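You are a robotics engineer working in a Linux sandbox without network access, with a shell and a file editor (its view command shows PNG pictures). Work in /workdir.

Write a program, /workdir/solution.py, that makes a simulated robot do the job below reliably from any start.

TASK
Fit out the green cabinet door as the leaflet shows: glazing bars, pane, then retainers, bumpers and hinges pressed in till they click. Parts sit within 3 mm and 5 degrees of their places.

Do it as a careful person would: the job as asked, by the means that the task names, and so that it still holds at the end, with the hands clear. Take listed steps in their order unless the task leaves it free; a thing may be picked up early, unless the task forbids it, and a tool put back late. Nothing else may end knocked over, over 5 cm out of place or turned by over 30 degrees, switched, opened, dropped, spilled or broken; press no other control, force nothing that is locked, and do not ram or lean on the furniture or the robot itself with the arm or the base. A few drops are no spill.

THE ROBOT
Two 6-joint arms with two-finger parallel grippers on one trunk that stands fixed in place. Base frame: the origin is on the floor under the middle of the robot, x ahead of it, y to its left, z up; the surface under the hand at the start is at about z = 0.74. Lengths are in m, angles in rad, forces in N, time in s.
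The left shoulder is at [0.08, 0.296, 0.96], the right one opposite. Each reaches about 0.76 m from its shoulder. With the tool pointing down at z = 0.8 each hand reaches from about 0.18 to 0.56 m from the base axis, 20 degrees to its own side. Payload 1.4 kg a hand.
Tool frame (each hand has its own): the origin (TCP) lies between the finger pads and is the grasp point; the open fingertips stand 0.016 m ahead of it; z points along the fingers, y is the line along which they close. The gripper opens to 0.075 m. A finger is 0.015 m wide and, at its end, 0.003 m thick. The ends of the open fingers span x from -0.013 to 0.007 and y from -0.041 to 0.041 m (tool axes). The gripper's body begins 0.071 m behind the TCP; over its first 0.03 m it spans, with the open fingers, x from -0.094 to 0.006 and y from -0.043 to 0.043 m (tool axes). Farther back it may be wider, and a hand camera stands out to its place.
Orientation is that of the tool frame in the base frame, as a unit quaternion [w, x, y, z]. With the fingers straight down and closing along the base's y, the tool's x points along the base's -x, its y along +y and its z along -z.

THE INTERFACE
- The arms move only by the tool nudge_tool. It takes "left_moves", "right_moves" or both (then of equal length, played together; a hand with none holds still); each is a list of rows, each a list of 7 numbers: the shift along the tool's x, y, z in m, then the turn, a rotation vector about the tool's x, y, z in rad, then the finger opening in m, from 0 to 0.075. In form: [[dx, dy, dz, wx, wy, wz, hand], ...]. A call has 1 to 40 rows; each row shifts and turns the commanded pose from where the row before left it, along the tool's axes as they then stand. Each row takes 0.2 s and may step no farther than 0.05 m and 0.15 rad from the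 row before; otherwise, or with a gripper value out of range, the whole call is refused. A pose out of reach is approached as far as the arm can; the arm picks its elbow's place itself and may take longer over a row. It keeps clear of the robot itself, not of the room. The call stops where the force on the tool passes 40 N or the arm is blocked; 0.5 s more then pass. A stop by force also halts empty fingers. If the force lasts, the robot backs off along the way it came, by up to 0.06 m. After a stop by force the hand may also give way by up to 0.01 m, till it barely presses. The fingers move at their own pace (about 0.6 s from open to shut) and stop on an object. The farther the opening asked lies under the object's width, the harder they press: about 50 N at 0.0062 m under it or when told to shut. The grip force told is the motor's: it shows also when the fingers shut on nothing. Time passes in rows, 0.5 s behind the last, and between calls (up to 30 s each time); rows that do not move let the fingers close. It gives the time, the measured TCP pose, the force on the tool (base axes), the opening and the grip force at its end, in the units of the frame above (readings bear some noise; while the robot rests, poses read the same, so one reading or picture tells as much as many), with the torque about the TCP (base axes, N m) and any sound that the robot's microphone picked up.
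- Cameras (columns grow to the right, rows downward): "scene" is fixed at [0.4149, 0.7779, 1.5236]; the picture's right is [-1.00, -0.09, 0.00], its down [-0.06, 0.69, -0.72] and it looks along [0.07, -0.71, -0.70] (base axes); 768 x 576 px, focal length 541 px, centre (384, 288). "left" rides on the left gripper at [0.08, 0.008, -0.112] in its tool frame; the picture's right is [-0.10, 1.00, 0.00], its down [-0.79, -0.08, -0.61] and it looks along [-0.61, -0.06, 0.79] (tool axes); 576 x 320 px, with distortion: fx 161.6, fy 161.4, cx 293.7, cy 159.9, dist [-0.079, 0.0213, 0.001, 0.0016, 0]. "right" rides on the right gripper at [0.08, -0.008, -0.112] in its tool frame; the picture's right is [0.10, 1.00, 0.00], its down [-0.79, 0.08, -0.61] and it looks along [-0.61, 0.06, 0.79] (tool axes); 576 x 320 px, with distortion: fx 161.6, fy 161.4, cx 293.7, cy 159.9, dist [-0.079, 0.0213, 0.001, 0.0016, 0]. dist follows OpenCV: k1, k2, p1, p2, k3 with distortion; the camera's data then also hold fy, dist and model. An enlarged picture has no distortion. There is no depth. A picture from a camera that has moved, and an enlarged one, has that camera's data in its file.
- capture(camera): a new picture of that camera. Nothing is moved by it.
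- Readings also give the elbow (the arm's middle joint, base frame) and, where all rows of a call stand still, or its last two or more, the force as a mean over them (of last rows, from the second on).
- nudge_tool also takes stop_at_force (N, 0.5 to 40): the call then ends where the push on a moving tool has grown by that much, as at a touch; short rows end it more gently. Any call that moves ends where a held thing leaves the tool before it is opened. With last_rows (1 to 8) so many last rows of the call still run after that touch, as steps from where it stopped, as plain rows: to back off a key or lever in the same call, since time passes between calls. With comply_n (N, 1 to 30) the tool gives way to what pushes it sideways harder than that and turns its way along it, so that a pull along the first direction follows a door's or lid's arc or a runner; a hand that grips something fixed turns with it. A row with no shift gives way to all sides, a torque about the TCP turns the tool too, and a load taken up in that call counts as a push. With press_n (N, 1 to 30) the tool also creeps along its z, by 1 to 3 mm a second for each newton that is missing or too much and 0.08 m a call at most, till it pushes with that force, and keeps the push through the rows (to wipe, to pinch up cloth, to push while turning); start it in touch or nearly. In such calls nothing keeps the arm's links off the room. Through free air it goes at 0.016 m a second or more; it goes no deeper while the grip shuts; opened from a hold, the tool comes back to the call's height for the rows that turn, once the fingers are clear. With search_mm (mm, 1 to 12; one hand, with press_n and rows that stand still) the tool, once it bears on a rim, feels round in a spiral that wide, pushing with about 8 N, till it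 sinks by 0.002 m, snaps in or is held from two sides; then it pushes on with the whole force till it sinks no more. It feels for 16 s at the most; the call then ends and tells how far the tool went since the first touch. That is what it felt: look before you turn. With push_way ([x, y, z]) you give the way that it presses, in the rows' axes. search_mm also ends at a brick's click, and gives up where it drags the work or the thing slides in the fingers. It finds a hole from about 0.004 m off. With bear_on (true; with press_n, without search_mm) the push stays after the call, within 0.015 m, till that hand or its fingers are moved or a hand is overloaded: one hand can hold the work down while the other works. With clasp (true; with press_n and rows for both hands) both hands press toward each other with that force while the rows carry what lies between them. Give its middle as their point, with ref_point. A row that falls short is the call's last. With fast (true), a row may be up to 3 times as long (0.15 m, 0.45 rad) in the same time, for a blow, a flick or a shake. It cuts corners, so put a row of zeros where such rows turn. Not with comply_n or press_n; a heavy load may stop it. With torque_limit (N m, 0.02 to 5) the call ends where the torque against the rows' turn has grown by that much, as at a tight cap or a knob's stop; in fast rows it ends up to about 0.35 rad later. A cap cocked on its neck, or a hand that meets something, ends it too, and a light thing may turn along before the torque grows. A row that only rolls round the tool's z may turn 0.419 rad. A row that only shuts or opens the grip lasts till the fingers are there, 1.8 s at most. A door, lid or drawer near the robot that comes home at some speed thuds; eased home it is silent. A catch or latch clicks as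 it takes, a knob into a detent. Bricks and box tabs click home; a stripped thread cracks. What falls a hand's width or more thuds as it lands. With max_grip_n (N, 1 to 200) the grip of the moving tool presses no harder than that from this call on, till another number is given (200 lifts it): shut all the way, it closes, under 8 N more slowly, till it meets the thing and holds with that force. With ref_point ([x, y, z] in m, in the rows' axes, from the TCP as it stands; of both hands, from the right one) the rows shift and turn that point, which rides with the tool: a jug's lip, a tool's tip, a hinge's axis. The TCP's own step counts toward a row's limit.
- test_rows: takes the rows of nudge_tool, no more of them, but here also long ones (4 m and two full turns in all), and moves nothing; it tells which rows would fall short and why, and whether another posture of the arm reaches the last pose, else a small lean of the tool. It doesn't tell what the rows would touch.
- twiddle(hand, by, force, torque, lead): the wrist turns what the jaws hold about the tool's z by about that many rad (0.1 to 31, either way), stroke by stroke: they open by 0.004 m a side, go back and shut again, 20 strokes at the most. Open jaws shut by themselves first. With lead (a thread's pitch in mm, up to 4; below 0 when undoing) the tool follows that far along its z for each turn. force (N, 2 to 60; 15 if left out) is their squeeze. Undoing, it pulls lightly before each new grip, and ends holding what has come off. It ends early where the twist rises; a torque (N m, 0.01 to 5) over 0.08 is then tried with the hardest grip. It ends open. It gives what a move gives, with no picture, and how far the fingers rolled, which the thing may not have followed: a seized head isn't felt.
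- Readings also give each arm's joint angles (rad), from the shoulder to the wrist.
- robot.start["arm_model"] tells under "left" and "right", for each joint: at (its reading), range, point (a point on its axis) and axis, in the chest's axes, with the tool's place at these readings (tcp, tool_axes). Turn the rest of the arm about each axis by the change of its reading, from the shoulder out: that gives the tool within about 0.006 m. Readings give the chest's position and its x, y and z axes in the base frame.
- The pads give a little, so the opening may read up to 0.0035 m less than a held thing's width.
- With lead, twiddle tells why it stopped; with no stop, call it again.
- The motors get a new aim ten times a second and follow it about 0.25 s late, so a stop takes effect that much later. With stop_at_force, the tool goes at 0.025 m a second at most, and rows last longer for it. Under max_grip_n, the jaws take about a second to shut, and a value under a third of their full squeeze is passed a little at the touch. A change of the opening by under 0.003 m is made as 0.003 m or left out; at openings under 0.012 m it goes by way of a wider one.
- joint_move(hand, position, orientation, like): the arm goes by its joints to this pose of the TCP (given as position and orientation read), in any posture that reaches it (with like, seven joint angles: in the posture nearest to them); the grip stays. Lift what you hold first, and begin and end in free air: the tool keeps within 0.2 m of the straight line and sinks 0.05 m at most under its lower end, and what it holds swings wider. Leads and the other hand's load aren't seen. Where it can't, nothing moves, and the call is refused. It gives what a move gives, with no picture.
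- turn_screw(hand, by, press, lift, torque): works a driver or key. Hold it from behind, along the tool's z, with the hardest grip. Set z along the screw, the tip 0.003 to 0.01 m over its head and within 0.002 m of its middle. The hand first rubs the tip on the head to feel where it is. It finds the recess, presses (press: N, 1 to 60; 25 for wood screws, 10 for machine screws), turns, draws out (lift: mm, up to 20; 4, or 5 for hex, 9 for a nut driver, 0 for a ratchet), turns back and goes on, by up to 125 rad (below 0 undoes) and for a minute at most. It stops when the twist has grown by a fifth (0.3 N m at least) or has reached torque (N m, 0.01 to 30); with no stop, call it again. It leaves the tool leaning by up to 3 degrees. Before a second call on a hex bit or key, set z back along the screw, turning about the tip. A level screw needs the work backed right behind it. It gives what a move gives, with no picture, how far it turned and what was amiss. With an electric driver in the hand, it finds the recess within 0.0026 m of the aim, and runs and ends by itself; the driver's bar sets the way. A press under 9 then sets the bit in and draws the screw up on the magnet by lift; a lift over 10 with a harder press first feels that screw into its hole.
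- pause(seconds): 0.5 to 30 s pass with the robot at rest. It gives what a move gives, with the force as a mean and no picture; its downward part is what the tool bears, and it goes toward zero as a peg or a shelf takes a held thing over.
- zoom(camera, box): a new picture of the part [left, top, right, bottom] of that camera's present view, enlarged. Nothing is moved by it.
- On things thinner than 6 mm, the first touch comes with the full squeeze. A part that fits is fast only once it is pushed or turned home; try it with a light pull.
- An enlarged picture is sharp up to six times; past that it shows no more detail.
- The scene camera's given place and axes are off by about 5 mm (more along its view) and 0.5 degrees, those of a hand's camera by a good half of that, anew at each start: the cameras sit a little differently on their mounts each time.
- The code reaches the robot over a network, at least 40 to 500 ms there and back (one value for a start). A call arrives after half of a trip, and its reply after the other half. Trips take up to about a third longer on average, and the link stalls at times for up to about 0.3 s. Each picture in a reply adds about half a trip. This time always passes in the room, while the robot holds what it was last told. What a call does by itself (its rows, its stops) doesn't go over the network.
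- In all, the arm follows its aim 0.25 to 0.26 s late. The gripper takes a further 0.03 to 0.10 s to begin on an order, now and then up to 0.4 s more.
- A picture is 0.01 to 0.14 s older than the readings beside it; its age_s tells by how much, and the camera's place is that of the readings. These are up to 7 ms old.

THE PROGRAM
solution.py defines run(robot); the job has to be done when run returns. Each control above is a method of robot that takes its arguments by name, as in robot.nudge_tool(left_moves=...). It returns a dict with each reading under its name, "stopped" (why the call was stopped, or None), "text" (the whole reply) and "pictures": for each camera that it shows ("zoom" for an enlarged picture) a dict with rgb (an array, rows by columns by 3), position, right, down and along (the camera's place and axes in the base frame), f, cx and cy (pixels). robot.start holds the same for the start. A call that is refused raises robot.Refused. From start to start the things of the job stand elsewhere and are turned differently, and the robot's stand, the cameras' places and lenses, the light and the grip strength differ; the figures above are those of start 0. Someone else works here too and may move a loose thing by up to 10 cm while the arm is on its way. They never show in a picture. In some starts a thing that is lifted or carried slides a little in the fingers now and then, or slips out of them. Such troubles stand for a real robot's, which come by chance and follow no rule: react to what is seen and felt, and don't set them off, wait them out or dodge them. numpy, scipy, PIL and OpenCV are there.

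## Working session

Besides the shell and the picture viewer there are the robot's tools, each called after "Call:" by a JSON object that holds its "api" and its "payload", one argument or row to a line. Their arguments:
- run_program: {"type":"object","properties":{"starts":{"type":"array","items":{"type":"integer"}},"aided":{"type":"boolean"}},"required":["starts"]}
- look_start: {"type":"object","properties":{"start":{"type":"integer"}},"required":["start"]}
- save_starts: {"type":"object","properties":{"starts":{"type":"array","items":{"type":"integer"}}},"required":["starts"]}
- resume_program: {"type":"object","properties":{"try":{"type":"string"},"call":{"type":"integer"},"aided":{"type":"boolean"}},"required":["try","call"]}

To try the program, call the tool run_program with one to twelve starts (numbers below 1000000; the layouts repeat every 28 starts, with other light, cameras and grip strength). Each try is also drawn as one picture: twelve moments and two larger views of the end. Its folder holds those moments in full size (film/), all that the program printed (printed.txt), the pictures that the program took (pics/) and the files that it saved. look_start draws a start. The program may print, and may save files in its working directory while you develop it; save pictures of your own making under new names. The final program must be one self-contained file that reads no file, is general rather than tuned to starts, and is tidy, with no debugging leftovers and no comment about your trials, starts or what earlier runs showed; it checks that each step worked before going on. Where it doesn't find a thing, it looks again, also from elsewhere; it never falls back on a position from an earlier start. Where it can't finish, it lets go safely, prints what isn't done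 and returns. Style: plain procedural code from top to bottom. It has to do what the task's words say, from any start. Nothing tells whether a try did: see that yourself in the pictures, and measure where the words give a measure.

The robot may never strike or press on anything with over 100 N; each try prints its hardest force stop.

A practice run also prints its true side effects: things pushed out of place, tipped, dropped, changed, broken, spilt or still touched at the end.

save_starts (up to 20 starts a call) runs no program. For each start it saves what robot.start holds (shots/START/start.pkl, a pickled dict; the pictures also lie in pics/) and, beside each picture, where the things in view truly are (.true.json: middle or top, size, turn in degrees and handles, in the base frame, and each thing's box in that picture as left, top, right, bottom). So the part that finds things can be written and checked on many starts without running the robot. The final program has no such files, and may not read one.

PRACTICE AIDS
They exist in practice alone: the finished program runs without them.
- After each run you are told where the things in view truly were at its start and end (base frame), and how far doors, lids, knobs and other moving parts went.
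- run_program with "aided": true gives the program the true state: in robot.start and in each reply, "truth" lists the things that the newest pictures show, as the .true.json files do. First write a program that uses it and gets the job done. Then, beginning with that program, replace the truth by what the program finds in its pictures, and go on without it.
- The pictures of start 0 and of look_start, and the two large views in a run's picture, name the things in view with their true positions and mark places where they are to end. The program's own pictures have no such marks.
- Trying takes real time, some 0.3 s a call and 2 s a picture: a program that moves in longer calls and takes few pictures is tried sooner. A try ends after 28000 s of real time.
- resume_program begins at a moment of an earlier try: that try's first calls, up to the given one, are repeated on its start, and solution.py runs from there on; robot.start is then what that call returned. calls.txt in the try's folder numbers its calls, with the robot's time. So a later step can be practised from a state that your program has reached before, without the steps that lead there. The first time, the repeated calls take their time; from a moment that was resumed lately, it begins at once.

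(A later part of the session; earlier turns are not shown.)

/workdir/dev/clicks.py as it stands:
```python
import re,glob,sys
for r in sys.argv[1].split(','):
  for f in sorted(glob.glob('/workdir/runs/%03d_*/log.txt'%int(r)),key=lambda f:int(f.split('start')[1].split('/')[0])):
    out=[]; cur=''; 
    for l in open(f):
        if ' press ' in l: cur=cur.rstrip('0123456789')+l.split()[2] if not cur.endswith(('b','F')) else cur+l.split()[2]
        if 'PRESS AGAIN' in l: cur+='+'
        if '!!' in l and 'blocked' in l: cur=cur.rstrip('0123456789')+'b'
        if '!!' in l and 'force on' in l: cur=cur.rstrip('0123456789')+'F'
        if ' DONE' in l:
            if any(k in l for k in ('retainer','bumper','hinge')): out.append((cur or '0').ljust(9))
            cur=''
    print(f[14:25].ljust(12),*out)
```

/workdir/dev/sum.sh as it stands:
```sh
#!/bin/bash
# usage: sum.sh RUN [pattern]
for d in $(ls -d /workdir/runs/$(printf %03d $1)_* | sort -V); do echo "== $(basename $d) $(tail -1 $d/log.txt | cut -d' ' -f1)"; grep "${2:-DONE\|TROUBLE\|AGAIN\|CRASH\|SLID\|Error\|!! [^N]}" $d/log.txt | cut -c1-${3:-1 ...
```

Call:
{"api": "run_program", "payload": {
  "starts": [31,33,34,35,36,37,38,41,43,45,46,39],
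  "aided": true
}}

```text
start 31: the program ran to its end; ended at 1078 s after 634 calls; force stops 0; side effects: none; picture: runs/031_start31/film.png
truly, at the start (base frame, m): long glazing bar middle [0.521, 0.196, 0.746], turned -2.0 degrees; short glazing bar middle [0.516, 0.152, 0.746], turned -90.0 degrees; short glazing bar middle [0.457, 0.291, 0.746], turned -85.0 degrees; clear pane middle [0.436, -0.38, 0.757], turned -5.0 degrees; glass retainer middle [0.39, 0.399, 0.758], turned -92.0 degrees; glass retainer middle [0.442, 0.398, 0.758], turned -92.0 degrees; glass retainer middle [0.494, 0.396, 0.758], turned -92.0 degrees; glass retainer middle [0.388, 0.352, 0.758], turned -92.0 degrees; stem bumper middle [0.44, 0.35, 0.757], turned -92.0 degrees; stem bumper middle [0.492, 0.348, 0.757], turned -92.0 degrees; cup hinge middle [0.711, 0.226, 0.78], turned -79.0 degrees; cup hinge middle [0.61, 0.361, 0.78], turned -91.0 degrees; fittings block middle [0.441, 0.374, 0.748], turned -92.0 degrees; green door frame middle [0.535, -0.05, 0.751], turned -90.0 degrees
truly, at the end (base frame, m): long glazing bar middle [0.534, -0.05, 0.751], turned -90.0 degrees; short glazing bar middle [0.535, -0.091, 0.751], turned -90.0 degrees; short glazing bar middle [0.534, -0.009, 0.751], turned -90.0 degrees; clear pane middle [0.535, -0.05, 0.774], turned 90.0 degrees; glass retainer middle [0.621, -0.05, 0.765], turned -142.0 degrees; glass retainer middle [0.535, 0.087, 0.765], turned -130.0 degrees; glass retainer middle [0.447, -0.05, 0.765], turned -148.0 degrees; glass retainer middle [0.534, -0.187, 0.765], turned -147.0 degrees; stem bumper middle [0.429, -0.205, 0.763], turned -154.0 degrees; stem bumper middle [0.43, 0.105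, 0.763], turned -127.0 degrees; cup hinge middle [0.642, 0.06, 0.79], turned -90.0 degrees; cup hinge middle [0.642, -0.16, 0.79], turned -90.0 degrees; fittings block middle [0.437, 0.375, 0.748], turned -91.0 degrees
Trying again: the long bar is no longer where it was.

start 33: the program ran to its end; ended at 1155 s after 718 calls; force stops 0; side effects: none; picture: runs/031_start33/film.png
truly, at the start (base frame, m): long glazing bar middle [0.462, 0.194, 0.746], turned -3.0 degrees; short glazing bar middle [0.443, 0.243, 0.746], turned -97.0 degrees; short glazing bar middle [0.49, 0.284, 0.746], turned -91.0 degrees; clear pane middle [0.577, -0.406, 0.757], turned -28.0 degrees; glass retainer middle [0.423, 0.384, 0.758], turned -65.0 degrees; glass retainer middle [0.47, 0.406, 0.758], turned -65.0 degrees; glass retainer middle [0.517, 0.428, 0.758], turned -65.0 degrees; glass retainer middle [0.443, 0.341, 0.758], turned -65.0 degrees; stem bumper middle [0.49, 0.363, 0.757], turned -65.0 degrees; stem bumper middle [0.537, 0.385, 0.757], turned -65.0 degrees; cup hinge middle [0.614, 0.26, 0.78], turned -97.0 degrees; cup hinge middle [0.608, 0.401, 0.78], turned -83.0 degrees; green door frame middle [0.535, -0.05, 0.751], turned -90.0 degrees; fittings block middle [0.48, 0.384, 0.748], turned -65.0 degrees
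truly, at the end (base frame, m): long glazing bar middle [0.536, -0.051, 0.751], turned -90.0 degrees; short glazing bar middle [0.535, -0.092, 0.751], turned -90.0 degrees; short glazing bar middle [0.536, -0.01, 0.751], turned -90.0 degrees; clear pane middle [0.536, -0.051, 0.774], turned 90.0 degrees; glass retainer middle [0.536, -0.187, 0.765], turned -123.0 degrees; glass retainer middle [0.535, 0.087, 0.765], turned -103.0 degrees; glass retainer middle [0.448, -0.05, 0.765], turned -121.0 degrees; glass retainer middle [0.622, -0.05, 0.765], turned -101.0 degrees; stem bumper middle [0.431, -0.205, 0.763], turned -124.0 degrees; cup hinge middle [0.642, 0.06, 0.79], turned -90.0 degrees; cup hinge middle [0.643, -0.16, 0.79], turned -90.0 degrees; fittings block middle [0.475, 0.383, 0.748], turned -64.0 degrees

start 34: the program ran to its end; ended at 891 s after 639 calls; force stops 0; side effects: none; picture: runs/031_start34/film.png
truly, at the start (base frame, m): long glazing bar middle [0.491, 0.185, 0.746], turned 0.0 degrees; short glazing bar middle [0.485, 0.25, 0.746], turned -94.0 degrees; short glazing bar middle [0.501, 0.3, 0.746], turned -86.0 degrees; clear pane middle [0.536, -0.375, 0.757], turned -15.0 degrees; glass retainer middle [0.401, 0.411, 0.758], turned -80.0 degrees; glass retainer middle [0.452, 0.42, 0.758], turned -80.0 degrees; glass retainer middle [0.503, 0.429, 0.758], turned -80.0 degrees; glass retainer middle [0.41, 0.363, 0.758], turned -80.0 degrees; stem bumper middle [0.461, 0.373, 0.757], turned -80.0 degrees; stem bumper middle [0.512, 0.382, 0.757], turned -80.0 degrees; cup hinge middle [0.7, 0.268, 0.78], turned -76.0 degrees; cup hinge middle [0.657, 0.357, 0.78], turned -106.0 degrees; fittings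 block middle [0.457, 0.396, 0.748], turned -80.0 degrees; green door frame middle [0.535, -0.05, 0.751], turned -90.0 degrees
truly, at the end (base frame, m): long glazing bar middle [0.534, -0.049, 0.751], turned -90.0 degrees; short glazing bar middle [0.534, -0.091, 0.751], turned -90.0 degrees; short glazing bar middle [0.534, -0.008, 0.751], turned -90.0 degrees; clear pane middle [0.535, -0.049, 0.774], turned 90.0 degrees; glass retainer middle [0.621, -0.049, 0.765], turned -128.0 degrees; glass retainer middle [0.534, 0.088, 0.765], turned -120.0 degrees; glass retainer middle [0.447, -0.049, 0.765], turned -136.0 degrees; glass retainer middle [0.534, -0.186, 0.765], turned -135.0 degrees; stem bumper middle [0.429, -0.204, 0.763], turned -141.0 degrees; stem bumper middle [0.429, 0.106, 0.763], turned -115.0 degrees; cup hinge middle [0.642, 0.061, 0.79], turned -90.0 degrees; cup hinge middle [0.642, -0.159, 0.79], turned -90.0 degrees; fittings block middle [0.454, 0.396, 0.748], turned -79.0 degrees

start 35: the program ran to its end; ended at 1203 s after 710 calls; force stops 0; side effects: none; picture: runs/031_start35/film.png
truly, at the start (base frame, m): long glazing bar middle [0.498, 0.176, 0.746], turned 2.0 degrees; short glazing bar middle [0.507, 0.228, 0.746], turned -77.0 degrees; short glazing bar middle [0.47, 0.292, 0.746], turned -87.0 degrees; clear pane middle [0.653, -0.369, 0.757], turned 16.0 degrees; glass retainer middle [0.351, 0.417, 0.758], turned -101.0 degrees; glass retainer middle [0.402, 0.407, 0.758], turned -101.0 degrees; glass retainer middle [0.453, 0.397, 0.758], turned -101.0 degrees; glass retainer middle [0.342, 0.37, 0.758], turned -101.0 degrees; stem bumper middle [0.393, 0.36, 0.757], turned -101.0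 degrees; stem bumper middle [0.444, 0.35, 0.757], turned -101.0 degrees; cup hinge middle [0.684, 0.263, 0.78], turned -68.0 degrees; cup hinge middle [0.681, 0.395, 0.78], turned -78.0 degrees; fittings block middle [0.397, 0.383, 0.748], turned -101.0 degrees; green door frame middle [0.535, -0.05, 0.751], turned -90.0 degrees
truly, at the end (base frame, m): long glazing bar middle [0.535, -0.049, 0.751], turned -90.0 degrees; short glazing bar middle [0.534, -0.008, 0.751], turned -90.0 degrees; short glazing bar middle [0.535, -0.09, 0.751], turned -90.0 degrees; clear pane middle [0.533, -0.05, 0.774], turned 90.0 degrees; glass retainer middle [0.621, -0.049, 0.765], turned -150.0 degrees; glass retainer middle [0.534, 0.088, 0.765], turned -140.0 degrees; glass retainer middle [0.447, -0.049, 0.765], turned -156.0 degrees; glass retainer middle [0.534, -0.186, 0.765], turned -177.0 degrees; stem bumper middle [0.429, -0.204, 0.763], turned -162.0 degrees; stem bumper middle [0.429, 0.106, 0.763], turned -132.0 degrees; cup hinge middle [0.641, -0.159, 0.79], turned -90.0 degrees; cup hinge middle [0.641, 0.061, 0.79], turned -90.0 degrees; fittings block middle [0.397, 0.382, 0.748], turned -100.0 degrees
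Trying again: the short bar is no longer where it was.

start 36: the program ran to its end; ended at 1145 s after 671 calls; force stops 0; side effects: none; picture: runs/031_start36/film.png
truly, at the start (base frame, m): long glazing bar middle [0.538, 0.179, 0.746], turned 1.0 degrees; short glazing bar middle [0.498, 0.254, 0.746], turned -86.0 degrees; short glazing bar middle [0.482, 0.306, 0.746], turned -93.0 degrees; clear pane middle [0.536, -0.371, 0.757], turned -12.0 degrees; glass retainer middle [0.459, 0.408, 0.758], turned -90.0 degrees; glass retainer middle [0.511, 0.408, 0.758], turned -90.0 degrees; glass retainer middle [0.563, 0.408, 0.758], turned -90.0 degrees; glass retainer middle [0.459, 0.36, 0.758], turned -90.0 degrees; stem bumper middle [0.511, 0.36, 0.757], turned -90.0 degrees; stem bumper middle [0.563, 0.36, 0.757], turned -90.0 degrees; cup hinge middle [0.669, 0.266, 0.78], turned -112.0 degrees; cup hinge middle [0.626, 0.366, 0.78], turned -101.0 degrees; green door frame middle [0.535, -0.05, 0.751], turned -90.0 degrees; fittings block middle [0.511, 0.384, 0.748], turned -90.0 degrees
truly, at the end (base frame, m): long glazing bar middle [0.534, -0.049, 0.751], turned -90.0 degrees; short glazing bar middle [0.534, -0.008, 0.751], turned -90.0 degrees; short glazing bar middle [0.535, -0.09, 0.751], turned -90.0 degrees; clear pane middle [0.533, -0.05, 0.774], turned 90.0 degrees; glass retainer middle [0.621, -0.049, 0.765], turned -137.0 degrees; glass retainer middle [0.534, 0.088, 0.765], turned -127.0 degrees; glass retainer middle [0.447, -0.049, 0.765], turned -143.0 degrees; glass retainer middle [0.534, -0.186, 0.765], turned -144.0 degrees; stem bumper middle [0.429, -0.204, 0.763], turned -149.0 degrees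; stem bumper middle [0.429, 0.106, 0.763], turned -124.0 degrees; cup hinge middle [0.641, 0.061, 0.79], turned -90.0 degrees; cup hinge middle [0.641, -0.159, 0.79], turned -90.0 degrees; fittings block middle [0.506, 0.382, 0.748], turned -90.0 degrees

start 37: the program ran to its end; ended at 1184 s after 723 calls; force stops 0; side effects: none; picture: runs/031_start37/film.png
truly, at the start (base frame, m): long glazing bar middle [0.508, 0.186, 0.746], turned -6.0 degrees; short glazing bar middle [0.502, 0.243, 0.746], turned -83.0 degrees; short glazing bar middle [0.505, 0.287, 0.746], turned -90.0 degrees; clear pane middle [0.532, -0.401, 0.757], turned 16.0 degrees; glass retainer middle [0.448, 0.393, 0.758], turned -77.0 degrees; glass retainer middle [0.499, 0.404, 0.758], turned -77.0 degrees; glass retainer middle [0.55, 0.416, 0.758], turned -77.0 degrees; glass retainer middle [0.459, 0.346, 0.758], turned -77.0 degrees; stem bumper middle [0.509, 0.357, 0.757], turned -77.0 degrees; stem bumper middle [0.56, 0.369, 0.757], turned -77.0 degrees; cup hinge middle [0.634, 0.258, 0.78], turned -97.0 degrees; cup hinge middle [0.696, 0.376, 0.78], turned -110.0 degrees; green door frame middle [0.535, -0.05, 0.751], turned -90.0 degrees; fittings block middle [0.504, 0.381, 0.748], turned -77.0 degrees
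truly, at the end (base frame, m): long glazing bar middle [0.534, -0.049, 0.751], turned -90.0 degrees; short glazing bar middle [0.534, -0.091, 0.751], turned -90.0 degrees; short glazing bar middle [0.535, -0.009, 0.751], turned -90.0 degrees; clear pane middle [0.535, -0.049, 0.774], turned 90.0 degrees; glass retainer middle [0.534, -0.186, 0.765], turned -135.0 degrees; glass retainer middle [0.534, 0.088, 0.765], turned -114.0 degrees; glass retainer middle [0.447, -0.049, 0.765], turned -130.0 degrees; glass retainer middle [0.621, -0.049, 0.765], turned -113.0 degrees; stem bumper middle [0.429, -0.204, 0.763], turned -136.0 degrees; stem bumper middle [0.429, 0.106, 0.763], turned -112.0 degrees; cup hinge middle [0.722, 0.239, 0.757], turned -94.0 degrees; cup hinge middle [0.641, -0.159, 0.79], turned -90.0 degrees; fittings block middle [0.499, 0.381, 0.748], turned -77.0 degrees
Trying again: the pane is no longer where it was.
Trying again: a part slipped out of the left hand.
Trying again: no hinge was found.
Trying again: no hinge was found.
Trying again: no hinge was found.
Trying again: no hinge was found.
Trying again: no hinge was found.
Trying again: no hinge was found.
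Trying again: no hinge was found.
Trying again: no hinge was found.
Trying again: no hinge was found.
Trying again: no hinge was found.
Stopped: the hinge could not be fitted. Not done: hinge.

start 38: the program ran to its end; ended at 1485 s after 1170 calls; force stops 0; side effects: none; picture: runs/031_start38/film.png
truly, at the start (base frame, m): long glazing bar middle [0.493, 0.182, 0.746], turned -3.0 degrees; short glazing bar middle [0.604, 0.236, 0.746], turned -94.0 degrees; short glazing bar middle [0.517, 0.291, 0.746], turned -96.0 degrees; clear pane middle [0.465, -0.407, 0.757], turned -1.0 degrees; glass retainer middle [0.388, 0.432, 0.758], turned -107.0 degrees; glass retainer middle [0.438, 0.416, 0.758], turned -107.0 degrees; glass retainer middle [0.487, 0.401, 0.758], turned -107.0 degrees; glass retainer middle [0.374, 0.386, 0.758], turned -107.0 degrees; stem bumper middle [0.424, 0.37, 0.757], turned -107.0 degrees; stem bumper middle [0.474, 0.355, 0.757], turned -107.0 degrees; cup hinge middle [0.726, 0.227, 0.78], turned -107.0 degrees; cup hinge middle [0.594, 0.411, 0.78], turned -72.0 degrees; fittings block middle [0.431, 0.393, 0.748], turned -107.0 degrees; green door frame middle [0.535, -0.05, 0.751], turned -90.0 degrees
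truly, at the end (base frame, m): long glazing bar middle [0.535, -0.05, 0.751], turned -90.0 degrees; short glazing bar middle [0.534, -0.009, 0.751], turned -90.0 degrees; short glazing bar middle [0.535, -0.091, 0.751], turned -90.0 degrees; clear pane middle [0.534, -0.05, 0.774], turned 90.0 degrees; glass retainer middle [0.621, -0.049, 0.765], turned -161.0 degrees; glass retainer middle [0.534, 0.088, 0.765], turned -146.0 degrees; glass retainer middle [0.447, -0.05, 0.765], turned -162.0 degrees; glass retainer middle [0.534, -0.186, 0.765], turned -168.0 degrees; stem bumper middle [0.429, -0.205, 0.763], turned -168.0 degrees; stem bumper middle [0.429, 0.105, 0.763], turned -144.0 degrees; cup hinge middle [0.642, 0.061, 0.79], turned -90.0 degrees; cup hinge middle [0.642, -0.159, 0.79], turned -90.0 degrees; fittings block middle [0.427, 0.395, 0.748], turned -108.0 degrees
Trying again: the short bar would not go in.
Trying again: the short bar would not go in.
Trying again: a pose is out of reach.

start 41: the program ran to its end; ended at 823 s after 620 calls; force stops 0; side effects: none; picture: runs/031_start41/film.png
truly, at the start (base frame, m): long glazing bar middle [0.564, 0.176, 0.746], turned 3.0 degrees; short glazing bar middle [0.381, 0.236, 0.746], turned -81.0 degrees; short glazing bar middle [0.502, 0.288, 0.746], turned -85.0 degrees; clear pane middle [0.504, -0.356, 0.757], turned 5.0 degrees; glass retainer middle [0.394, 0.434, 0.758], turned -112.0 degrees; glass retainer middle [0.442, 0.415, 0.758], turned -112.0 degrees; glass retainer middle [0.49, 0.396, 0.758], turned -112.0 degrees; glass retainer middle [0.376, 0.389, 0.758], turned -112.0 degrees; stem bumper middle [0.424, 0.37, 0.757], turned -112.0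 degrees; stem bumper middle [0.473, 0.351, 0.757], turned -112.0 degrees; cup hinge middle [0.745, 0.23, 0.78], turned -113.0 degrees; cup hinge middle [0.632, 0.32, 0.78], turned -110.0 degrees; green door frame middle [0.535, -0.05, 0.751], turned -90.0 degrees; fittings block middle [0.433, 0.392, 0.748], turned -112.0 degrees
truly, at the end (base frame, m): long glazing bar middle [0.536, -0.051, 0.751], turned -90.0 degrees; short glazing bar middle [0.536, -0.091, 0.751], turned -90.0 degrees; short glazing bar middle [0.536, -0.01, 0.751], turned -90.0 degrees; clear pane middle [0.535, -0.051, 0.774], turned 90.0 degrees; glass retainer middle [0.622, -0.05, 0.765], turned -166.0 degrees; glass retainer middle [0.535, 0.087, 0.765], turned -153.0 degrees; glass retainer middle [0.448, -0.05, 0.765], turned -166.0 degrees; glass retainer middle [0.535, -0.187, 0.765], turned -174.0 degrees; stem bumper middle [0.43, -0.205, 0.763], turned -173.0 degrees; stem bumper middle [0.43, 0.105, 0.763], turned -147.0 degrees; cup hinge middle [0.643, 0.06, 0.79], turned -90.0 degrees; cup hinge middle [0.643, -0.16, 0.79], turned -90.0 degrees; fittings block middle [0.43, 0.393, 0.748], turned -111.0 degrees

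start 43: the program ran to its end; ended at 1020 s after 664 calls; force stops 0; side effects: none; picture: runs/031_start43/film.png
truly, at the start (base frame, m): long glazing bar middle [0.596, 0.166, 0.746], turned 4.0 degrees; short glazing bar middle [0.425, 0.256, 0.746], turned -90.0 degrees; short glazing bar middle [0.482, 0.306, 0.746], turned -94.0 degrees; clear pane middle [0.511, -0.365, 0.757], turned 10.0 degrees; glass retainer middle [0.431, 0.414, 0.758], turned -92.0 degrees; glass retainer middle [0.483, 0.413, 0.758], turned -92.0 degrees; glass retainer middle [0.535, 0.411, 0.758], turned -92.0 degrees; glass retainer middle [0.429, 0.366, 0.758], turned -92.0 degrees; stem bumper middle [0.481, 0.365, 0.757], turned -92.0 degrees; stem bumper middle [0.533, 0.363, 0.757], turned -92.0 degrees; cup hinge middle [0.65, 0.274, 0.78], turned -87.0 degrees; cup hinge middle [0.614, 0.395, 0.78], turned -114.0 degrees; green door frame middle [0.535, -0.05, 0.751], turned -90.0 degrees; fittings block middle [0.482, 0.389, 0.748], turned -92.0 degrees
truly, at the end (base frame, m): long glazing bar middle [0.534, -0.049, 0.751], turned -90.0 degrees; short glazing bar middle [0.535, -0.091, 0.751], turned -90.0 degrees; short glazing bar middle [0.535, -0.009, 0.751], turned -90.0 degrees; clear pane middle [0.535, -0.049, 0.774], turned 90.0 degrees; glass retainer middle [0.621, -0.05, 0.765], turned -137.0 degrees; glass retainer middle [0.534, 0.088, 0.765], turned -129.0 degrees; glass retainer middle [0.447, -0.049, 0.765], turned -145.0 degrees; glass retainer middle [0.534, -0.186, 0.765], turned -145.0 degrees; stem bumper middle [0.429, -0.204, 0.763], turned -152.0 degrees; stem bumper middle [0.429, 0.106, 0.763], turned -125.0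 degrees; cup hinge middle [0.641, 0.06, 0.79], turned -90.0 degrees; cup hinge middle [0.641, -0.16, 0.79], turned -90.0 degrees; fittings block middle [0.477, 0.388, 0.748], turned -92.0 degrees

start 45: the program ran to its end; ended at 1032 s after 625 calls; force stops 0; side effects: none; picture: runs/031_start45/film.png
truly, at the start (base frame, m): long glazing bar middle [0.545, 0.184, 0.746], turned 5.0 degrees; short glazing bar middle [0.502, 0.25, 0.746], turned -88.0 degrees; short glazing bar middle [0.478, 0.302, 0.746], turned -104.0 degrees; clear pane middle [0.609, -0.37, 0.757], turned -14.0 degrees; glass retainer middle [0.321, 0.417, 0.758], turned -90.0 degrees; glass retainer middle [0.373, 0.417, 0.758], turned -90.0 degrees; glass retainer middle [0.425, 0.418, 0.758], turned -90.0 degrees; glass retainer middle [0.321, 0.369, 0.758], turned -90.0 degrees; stem bumper middle [0.373, 0.369, 0.757], turned -90.0 degrees; stem bumper middle [0.425, 0.37, 0.757], turned -90.0 degrees; cup hinge middle [0.658, 0.267, 0.78], turned -81.0 degrees; cup hinge middle [0.499, 0.416, 0.78], turned -104.0 degrees; fittings block middle [0.373, 0.393, 0.748], turned -90.0 degrees; green door frame middle [0.535, -0.05, 0.751], turned -90.0 degrees
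truly, at the end (base frame, m): long glazing bar middle [0.536, -0.05, 0.751], turned -90.0 degrees; short glazing bar middle [0.535, -0.009, 0.751], turned -90.0 degrees; short glazing bar middle [0.536, -0.091, 0.751], turned -90.0 degrees; clear pane middle [0.535, -0.051, 0.774], turned 90.0 degrees; glass retainer middle [0.622, -0.05, 0.765], turned -159.0 degrees; glass retainer middle [0.535, 0.087, 0.765], turned -132.0 degrees; glass retainer middle [0.448, -0.05, 0.765], turned -147.0 degrees; glass retainer middle [0.536, -0.187, 0.765], turned 180.0 degrees; stem bumper middle [0.431, -0.205, 0.763], turned -153.0 degrees; stem bumper middle [0.43, 0.105, 0.763], turned -126.0 degrees; cup hinge middle [0.642, 0.06, 0.79], turned -90.0 degrees; cup hinge middle [0.643, -0.16, 0.79], turned -90.0 degrees; fittings block middle [0.371, 0.392, 0.748], turned -89.0 degrees

start 46: the program ran to its end; ended at 988 s after 727 calls; force stops 0; side effects: none; picture: runs/031_start46/film.png
truly, at the start (base frame, m): long glazing bar middle [0.48, 0.181, 0.746], turned 4.0 degrees; short glazing bar middle [0.465, 0.231, 0.746], turned -94.0 degrees; short glazing bar middle [0.439, 0.272, 0.746], turned -87.0 degrees; clear pane middle [0.596, -0.376, 0.757], turned 21.0 degrees; glass retainer middle [0.426, 0.412, 0.758], turned -104.0 degrees; glass retainer middle [0.476, 0.4, 0.758], turned -104.0 degrees; glass retainer middle [0.527, 0.388, 0.758], turned -104.0 degrees; glass retainer middle [0.414, 0.366, 0.758], turned -104.0 degrees; stem bumper middle [0.465, 0.353, 0.757], turned -104.0 degrees; stem bumper middle [0.515, 0.341, 0.757], turned -104.0 degrees; cup hinge middle [0.61, 0.251, 0.78], turned -86.0 degrees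; cup hinge middle [0.689, 0.256, 0.78], turned -100.0 degrees; green door frame middle [0.535, -0.05, 0.751], turned -90.0 degrees; fittings block middle [0.471, 0.377, 0.748], turned -104.0 degrees
truly, at the end (base frame, m): long glazing bar middle [0.534, -0.049, 0.751], turned -90.0 degrees; short glazing bar middle [0.534, -0.091, 0.751], turned -90.0 degrees; short glazing bar middle [0.534, -0.009, 0.751], turned -90.0 degrees; clear pane middle [0.534, -0.05, 0.774], turned 90.0 degrees; glass retainer middle [0.621, -0.049, 0.765], turned -154.0 degrees; glass retainer middle [0.534, 0.088, 0.765], turned -145.0 degrees; glass retainer middle [0.447, -0.049, 0.765], turned -158.0 degrees; glass retainer middle [0.534, -0.186, 0.765], turned -162.0 degrees; stem bumper middle [0.429, -0.204, 0.763], turned -166.0 degrees; cup hinge middle [0.641, -0.159, 0.79], turned -90.0 degrees; cup hinge middle [0.641, 0.061, 0.79], turned -90.0 degrees; fittings block middle [0.466, 0.377, 0.748], turned -104.0 degrees

start 39: the program ran to its end; ended at 919 s after 700 calls; force stops 0; side effects: none; picture: runs/031_start39/film.png
truly, at the start (base frame, m): long glazing bar middle [0.409, 0.208, 0.746], turned 2.0 degrees; short glazing bar middle [0.546, 0.169, 0.746], turned -88.0 degrees; short glazing bar middle [0.474, 0.291, 0.746], turned -101.0 degrees; clear pane middle [0.496, -0.365, 0.757], turned 14.0 degrees; glass retainer middle [0.414, 0.412, 0.758], turned -89.0 degrees; glass retainer middle [0.466, 0.413, 0.758], turned -89.0 degrees; glass retainer middle [0.518, 0.413, 0.758], turned -89.0 degrees; glass retainer middle [0.415, 0.364, 0.758], turned -89.0 degrees; stem bumper middle [0.467, 0.365, 0.757], turned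 -89.0 degrees; stem bumper middle [0.518, 0.365, 0.757], turned -89.0 degrees; cup hinge middle [0.653, 0.265, 0.78], turned -96.0 degrees; cup hinge middle [0.662, 0.363, 0.78], turned -123.0 degrees; fittings block middle [0.466, 0.389, 0.748], turned -89.0 degrees; green door frame middle [0.535, -0.05, 0.751], turned -90.0 degrees
truly, at the end (base frame, m): long glazing bar middle [0.535, -0.049, 0.751], turned -90.0 degrees; short glazing bar middle [0.534, -0.009, 0.751], turned -90.0 degrees; short glazing bar middle [0.535, -0.091, 0.751], turned -90.0 degrees; clear pane middle [0.535, -0.05, 0.774], turned 90.0 degrees; glass retainer middle [0.622, -0.05, 0.765], turned -137.0 degrees; glass retainer middle [0.534, 0.087, 0.765], turned -121.0 degrees; glass retainer middle [0.448, -0.05, 0.765], turned -143.0 degrees; glass retainer middle [0.535, -0.187, 0.765], turned -144.0 degrees; stem bumper middle [0.43, -0.205, 0.763], turned -149.0 degrees; stem bumper middle [0.429, 0.105, 0.763], turned -123.0 degrees; cup hinge middle [0.642, -0.16, 0.79], turned -90.0 degrees; cup hinge middle [0.642, 0.06, 0.79], turned -90.0 degrees; fittings block middle [0.461, 0.387, 0.748], turned -89.0 degrees
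Trying again: the short bar is no longer where it was.
```

```bash
cd /workdir; dev/sum.sh 31 "TROUBLE\|AGAIN\|SLID [hpsl]\|thud\|force on\|CRASH" 150; python3 dev/clicks.py 31
```

```text
== 031_start31 632/1072s
63/114s TROUBLE the long bar is no longer where it was ['-74 300 6 y-2 t0', '-19 202 6 y-90 t0', '-78 341 6 y-85 t0']
== 031_start33 716/1149s
176/285s AGAIN
== 031_start34 637/885s
== 031_start35 708/1197s
164/285s TROUBLE the short bar is no longer where it was ['0 0 11 y-90 t0', '-49 334 6 y-79 t0', '0 -41 11 y-90 t0']
234/395s AGAIN
598/1007s SLID hinge [-0.2 -0.1 -16. 0.3 -16.1 -0.5]
604/1018s SLID hinge [2.5 0.5 -7. 5.3 -30.9 -2.2]
== 031_start36 669/1138s
247/420s SLID pane [-0.5 0.2 -4.5 -1.2 -1.9 2. ]
== 031_start37 723/1184s
261/414s TROUBLE the pane is no longer where it was ['40 -388 17 y18 t0']
560/908s TROUBLE a part slipped out of the left hand ['187 293 18 y-94 t92', '161 426 40 y-110 t0']
650/1058s TROUBLE no hinge was found ['187 289 17 y-94 t94', '106 -109 50 y-90 t0']
658/1072s TROUBLE no hinge was found ['187 289 17 y-94 t94', '106 -109 50 y-90 t0']
666/1085s TROUBLE no hinge was found ['187 289 17 y-94 t94', '106 -109 50 y-90 t0']
674/1098s TROUBLE no hinge was found ['187 289 17 y-94 t94', '106 -109 50 y-90 t0']
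682/1112s TROUBLE no hinge was found ['187 289 17 y-94 t94', '106 -109 50 y-90 t0']
690/1125s TROUBLE no hinge was found ['187 289 17 y-94 t94', '106 -109 50 y-90 t0']
698/1139s TROUBLE no hinge was found ['187 289 17 y-94 t94', '106 -109 50 y-90 t0']
706/1153s TROUBLE no hinge was found ['187 289 17 y-94 t94', '106 -109 50 y-90 t0']
714/1166s TROUBLE no hinge was found ['187 289 17 y-94 t94', '106 -109 50 y-90 t0']
722/1179s TROUBLE no hinge was found ['187 289 17 y-94 t94', '106 -109 50 y-90 t0']
722/1179s CRASH Traceback (most recent call last):
== 031_start38 1168/1479s
238/306s AGAIN
297/369s AGAIN
351/428s AGAIN
403/484s AGAIN
403/484s TROUBLE the short bar would not go in ['0 1 11 y-90 t0', '3 43 30 y-90 t14', '-1 -40 11 y-90 t0']
439/534s SLID short bar [-1.7 -0.4 -0.6 1. 22.9 -3.8]
494/595s AGAIN
558/664s AGAIN
608/719s AGAIN
659/776s AGAIN
659/776s TROUBLE the short bar would not go in ['0 0 11 y-90 t0', '1 42 24 y-89 t9', '-1 -40 11 y-90 t0']
946/1176s TROUBLE a pose is out of reach ['-135 -112 122 y-167 t2', '-63 408 17 y-107 t0']
== 031_start39 698/914s
169/223s AGAIN
221/283s TROUBLE the short bar is no longer where it was ['0 1 11 y-90 t0', '-60 243 6 y-88 t0', '-1 -41 11 y-90 t0']
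== 031_start41 618/817s
== 031_start43 662/1014s
507/782s AGAIN
519/797s AGAIN
== 031_start45 623/1026s
== 031_start46 725/983s
168/230s AGAIN
330/435s AGAIN
031_start31  16        16        30        37        23        23        23        b30      
031_start33  b23       bbb37     23        23        b30       23        23        23       
031_start34  b23       b23       23        23        23        23        b37       23       
031_start35  b23       16        23        16        23        23        b37       23       
031_start36  b23       16        30        23        16        23        b37       b30      
031_start37  b23       b23       23        23        16        30        bb37     
031_start38  bb37      23        30        16        bb37      23        b37       23       
031_start39  16        23        30        23        bb37      16        b30       23       
031_start41  16        bb37      16        23        16        37        23        23       
031_start43  b23       23        23        23        16        23        30        b30      
031_start45  b23       bbb37     30        23        16        30        b30       23       
031_start46  23        16        30        37        23        23        23        30       
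```

```bash
cd /workdir; ls; wc -l src/*.py; ls runs | tail -20
```

```text
dev
pics
runs
shots
solution.py
src
start0
   95 src/a_math.py
   78 src/b_shapes.py
  299 src/c_arm.py
  219 src/d_see.py
  169 src/e_look.py
  208 src/f_pick.py
  185 src/g_fit.py
  124 src/h_run.py
 1377 total
030_start1
030_start12
030_start14
030_start16
030_start17
030_start19
030_start2
030_start4
031_start31
031_start33
031_start34
031_start35
031_start36
031_start37
031_start38
031_start39
031_start41
031_start43
031_start45
031_start46
```

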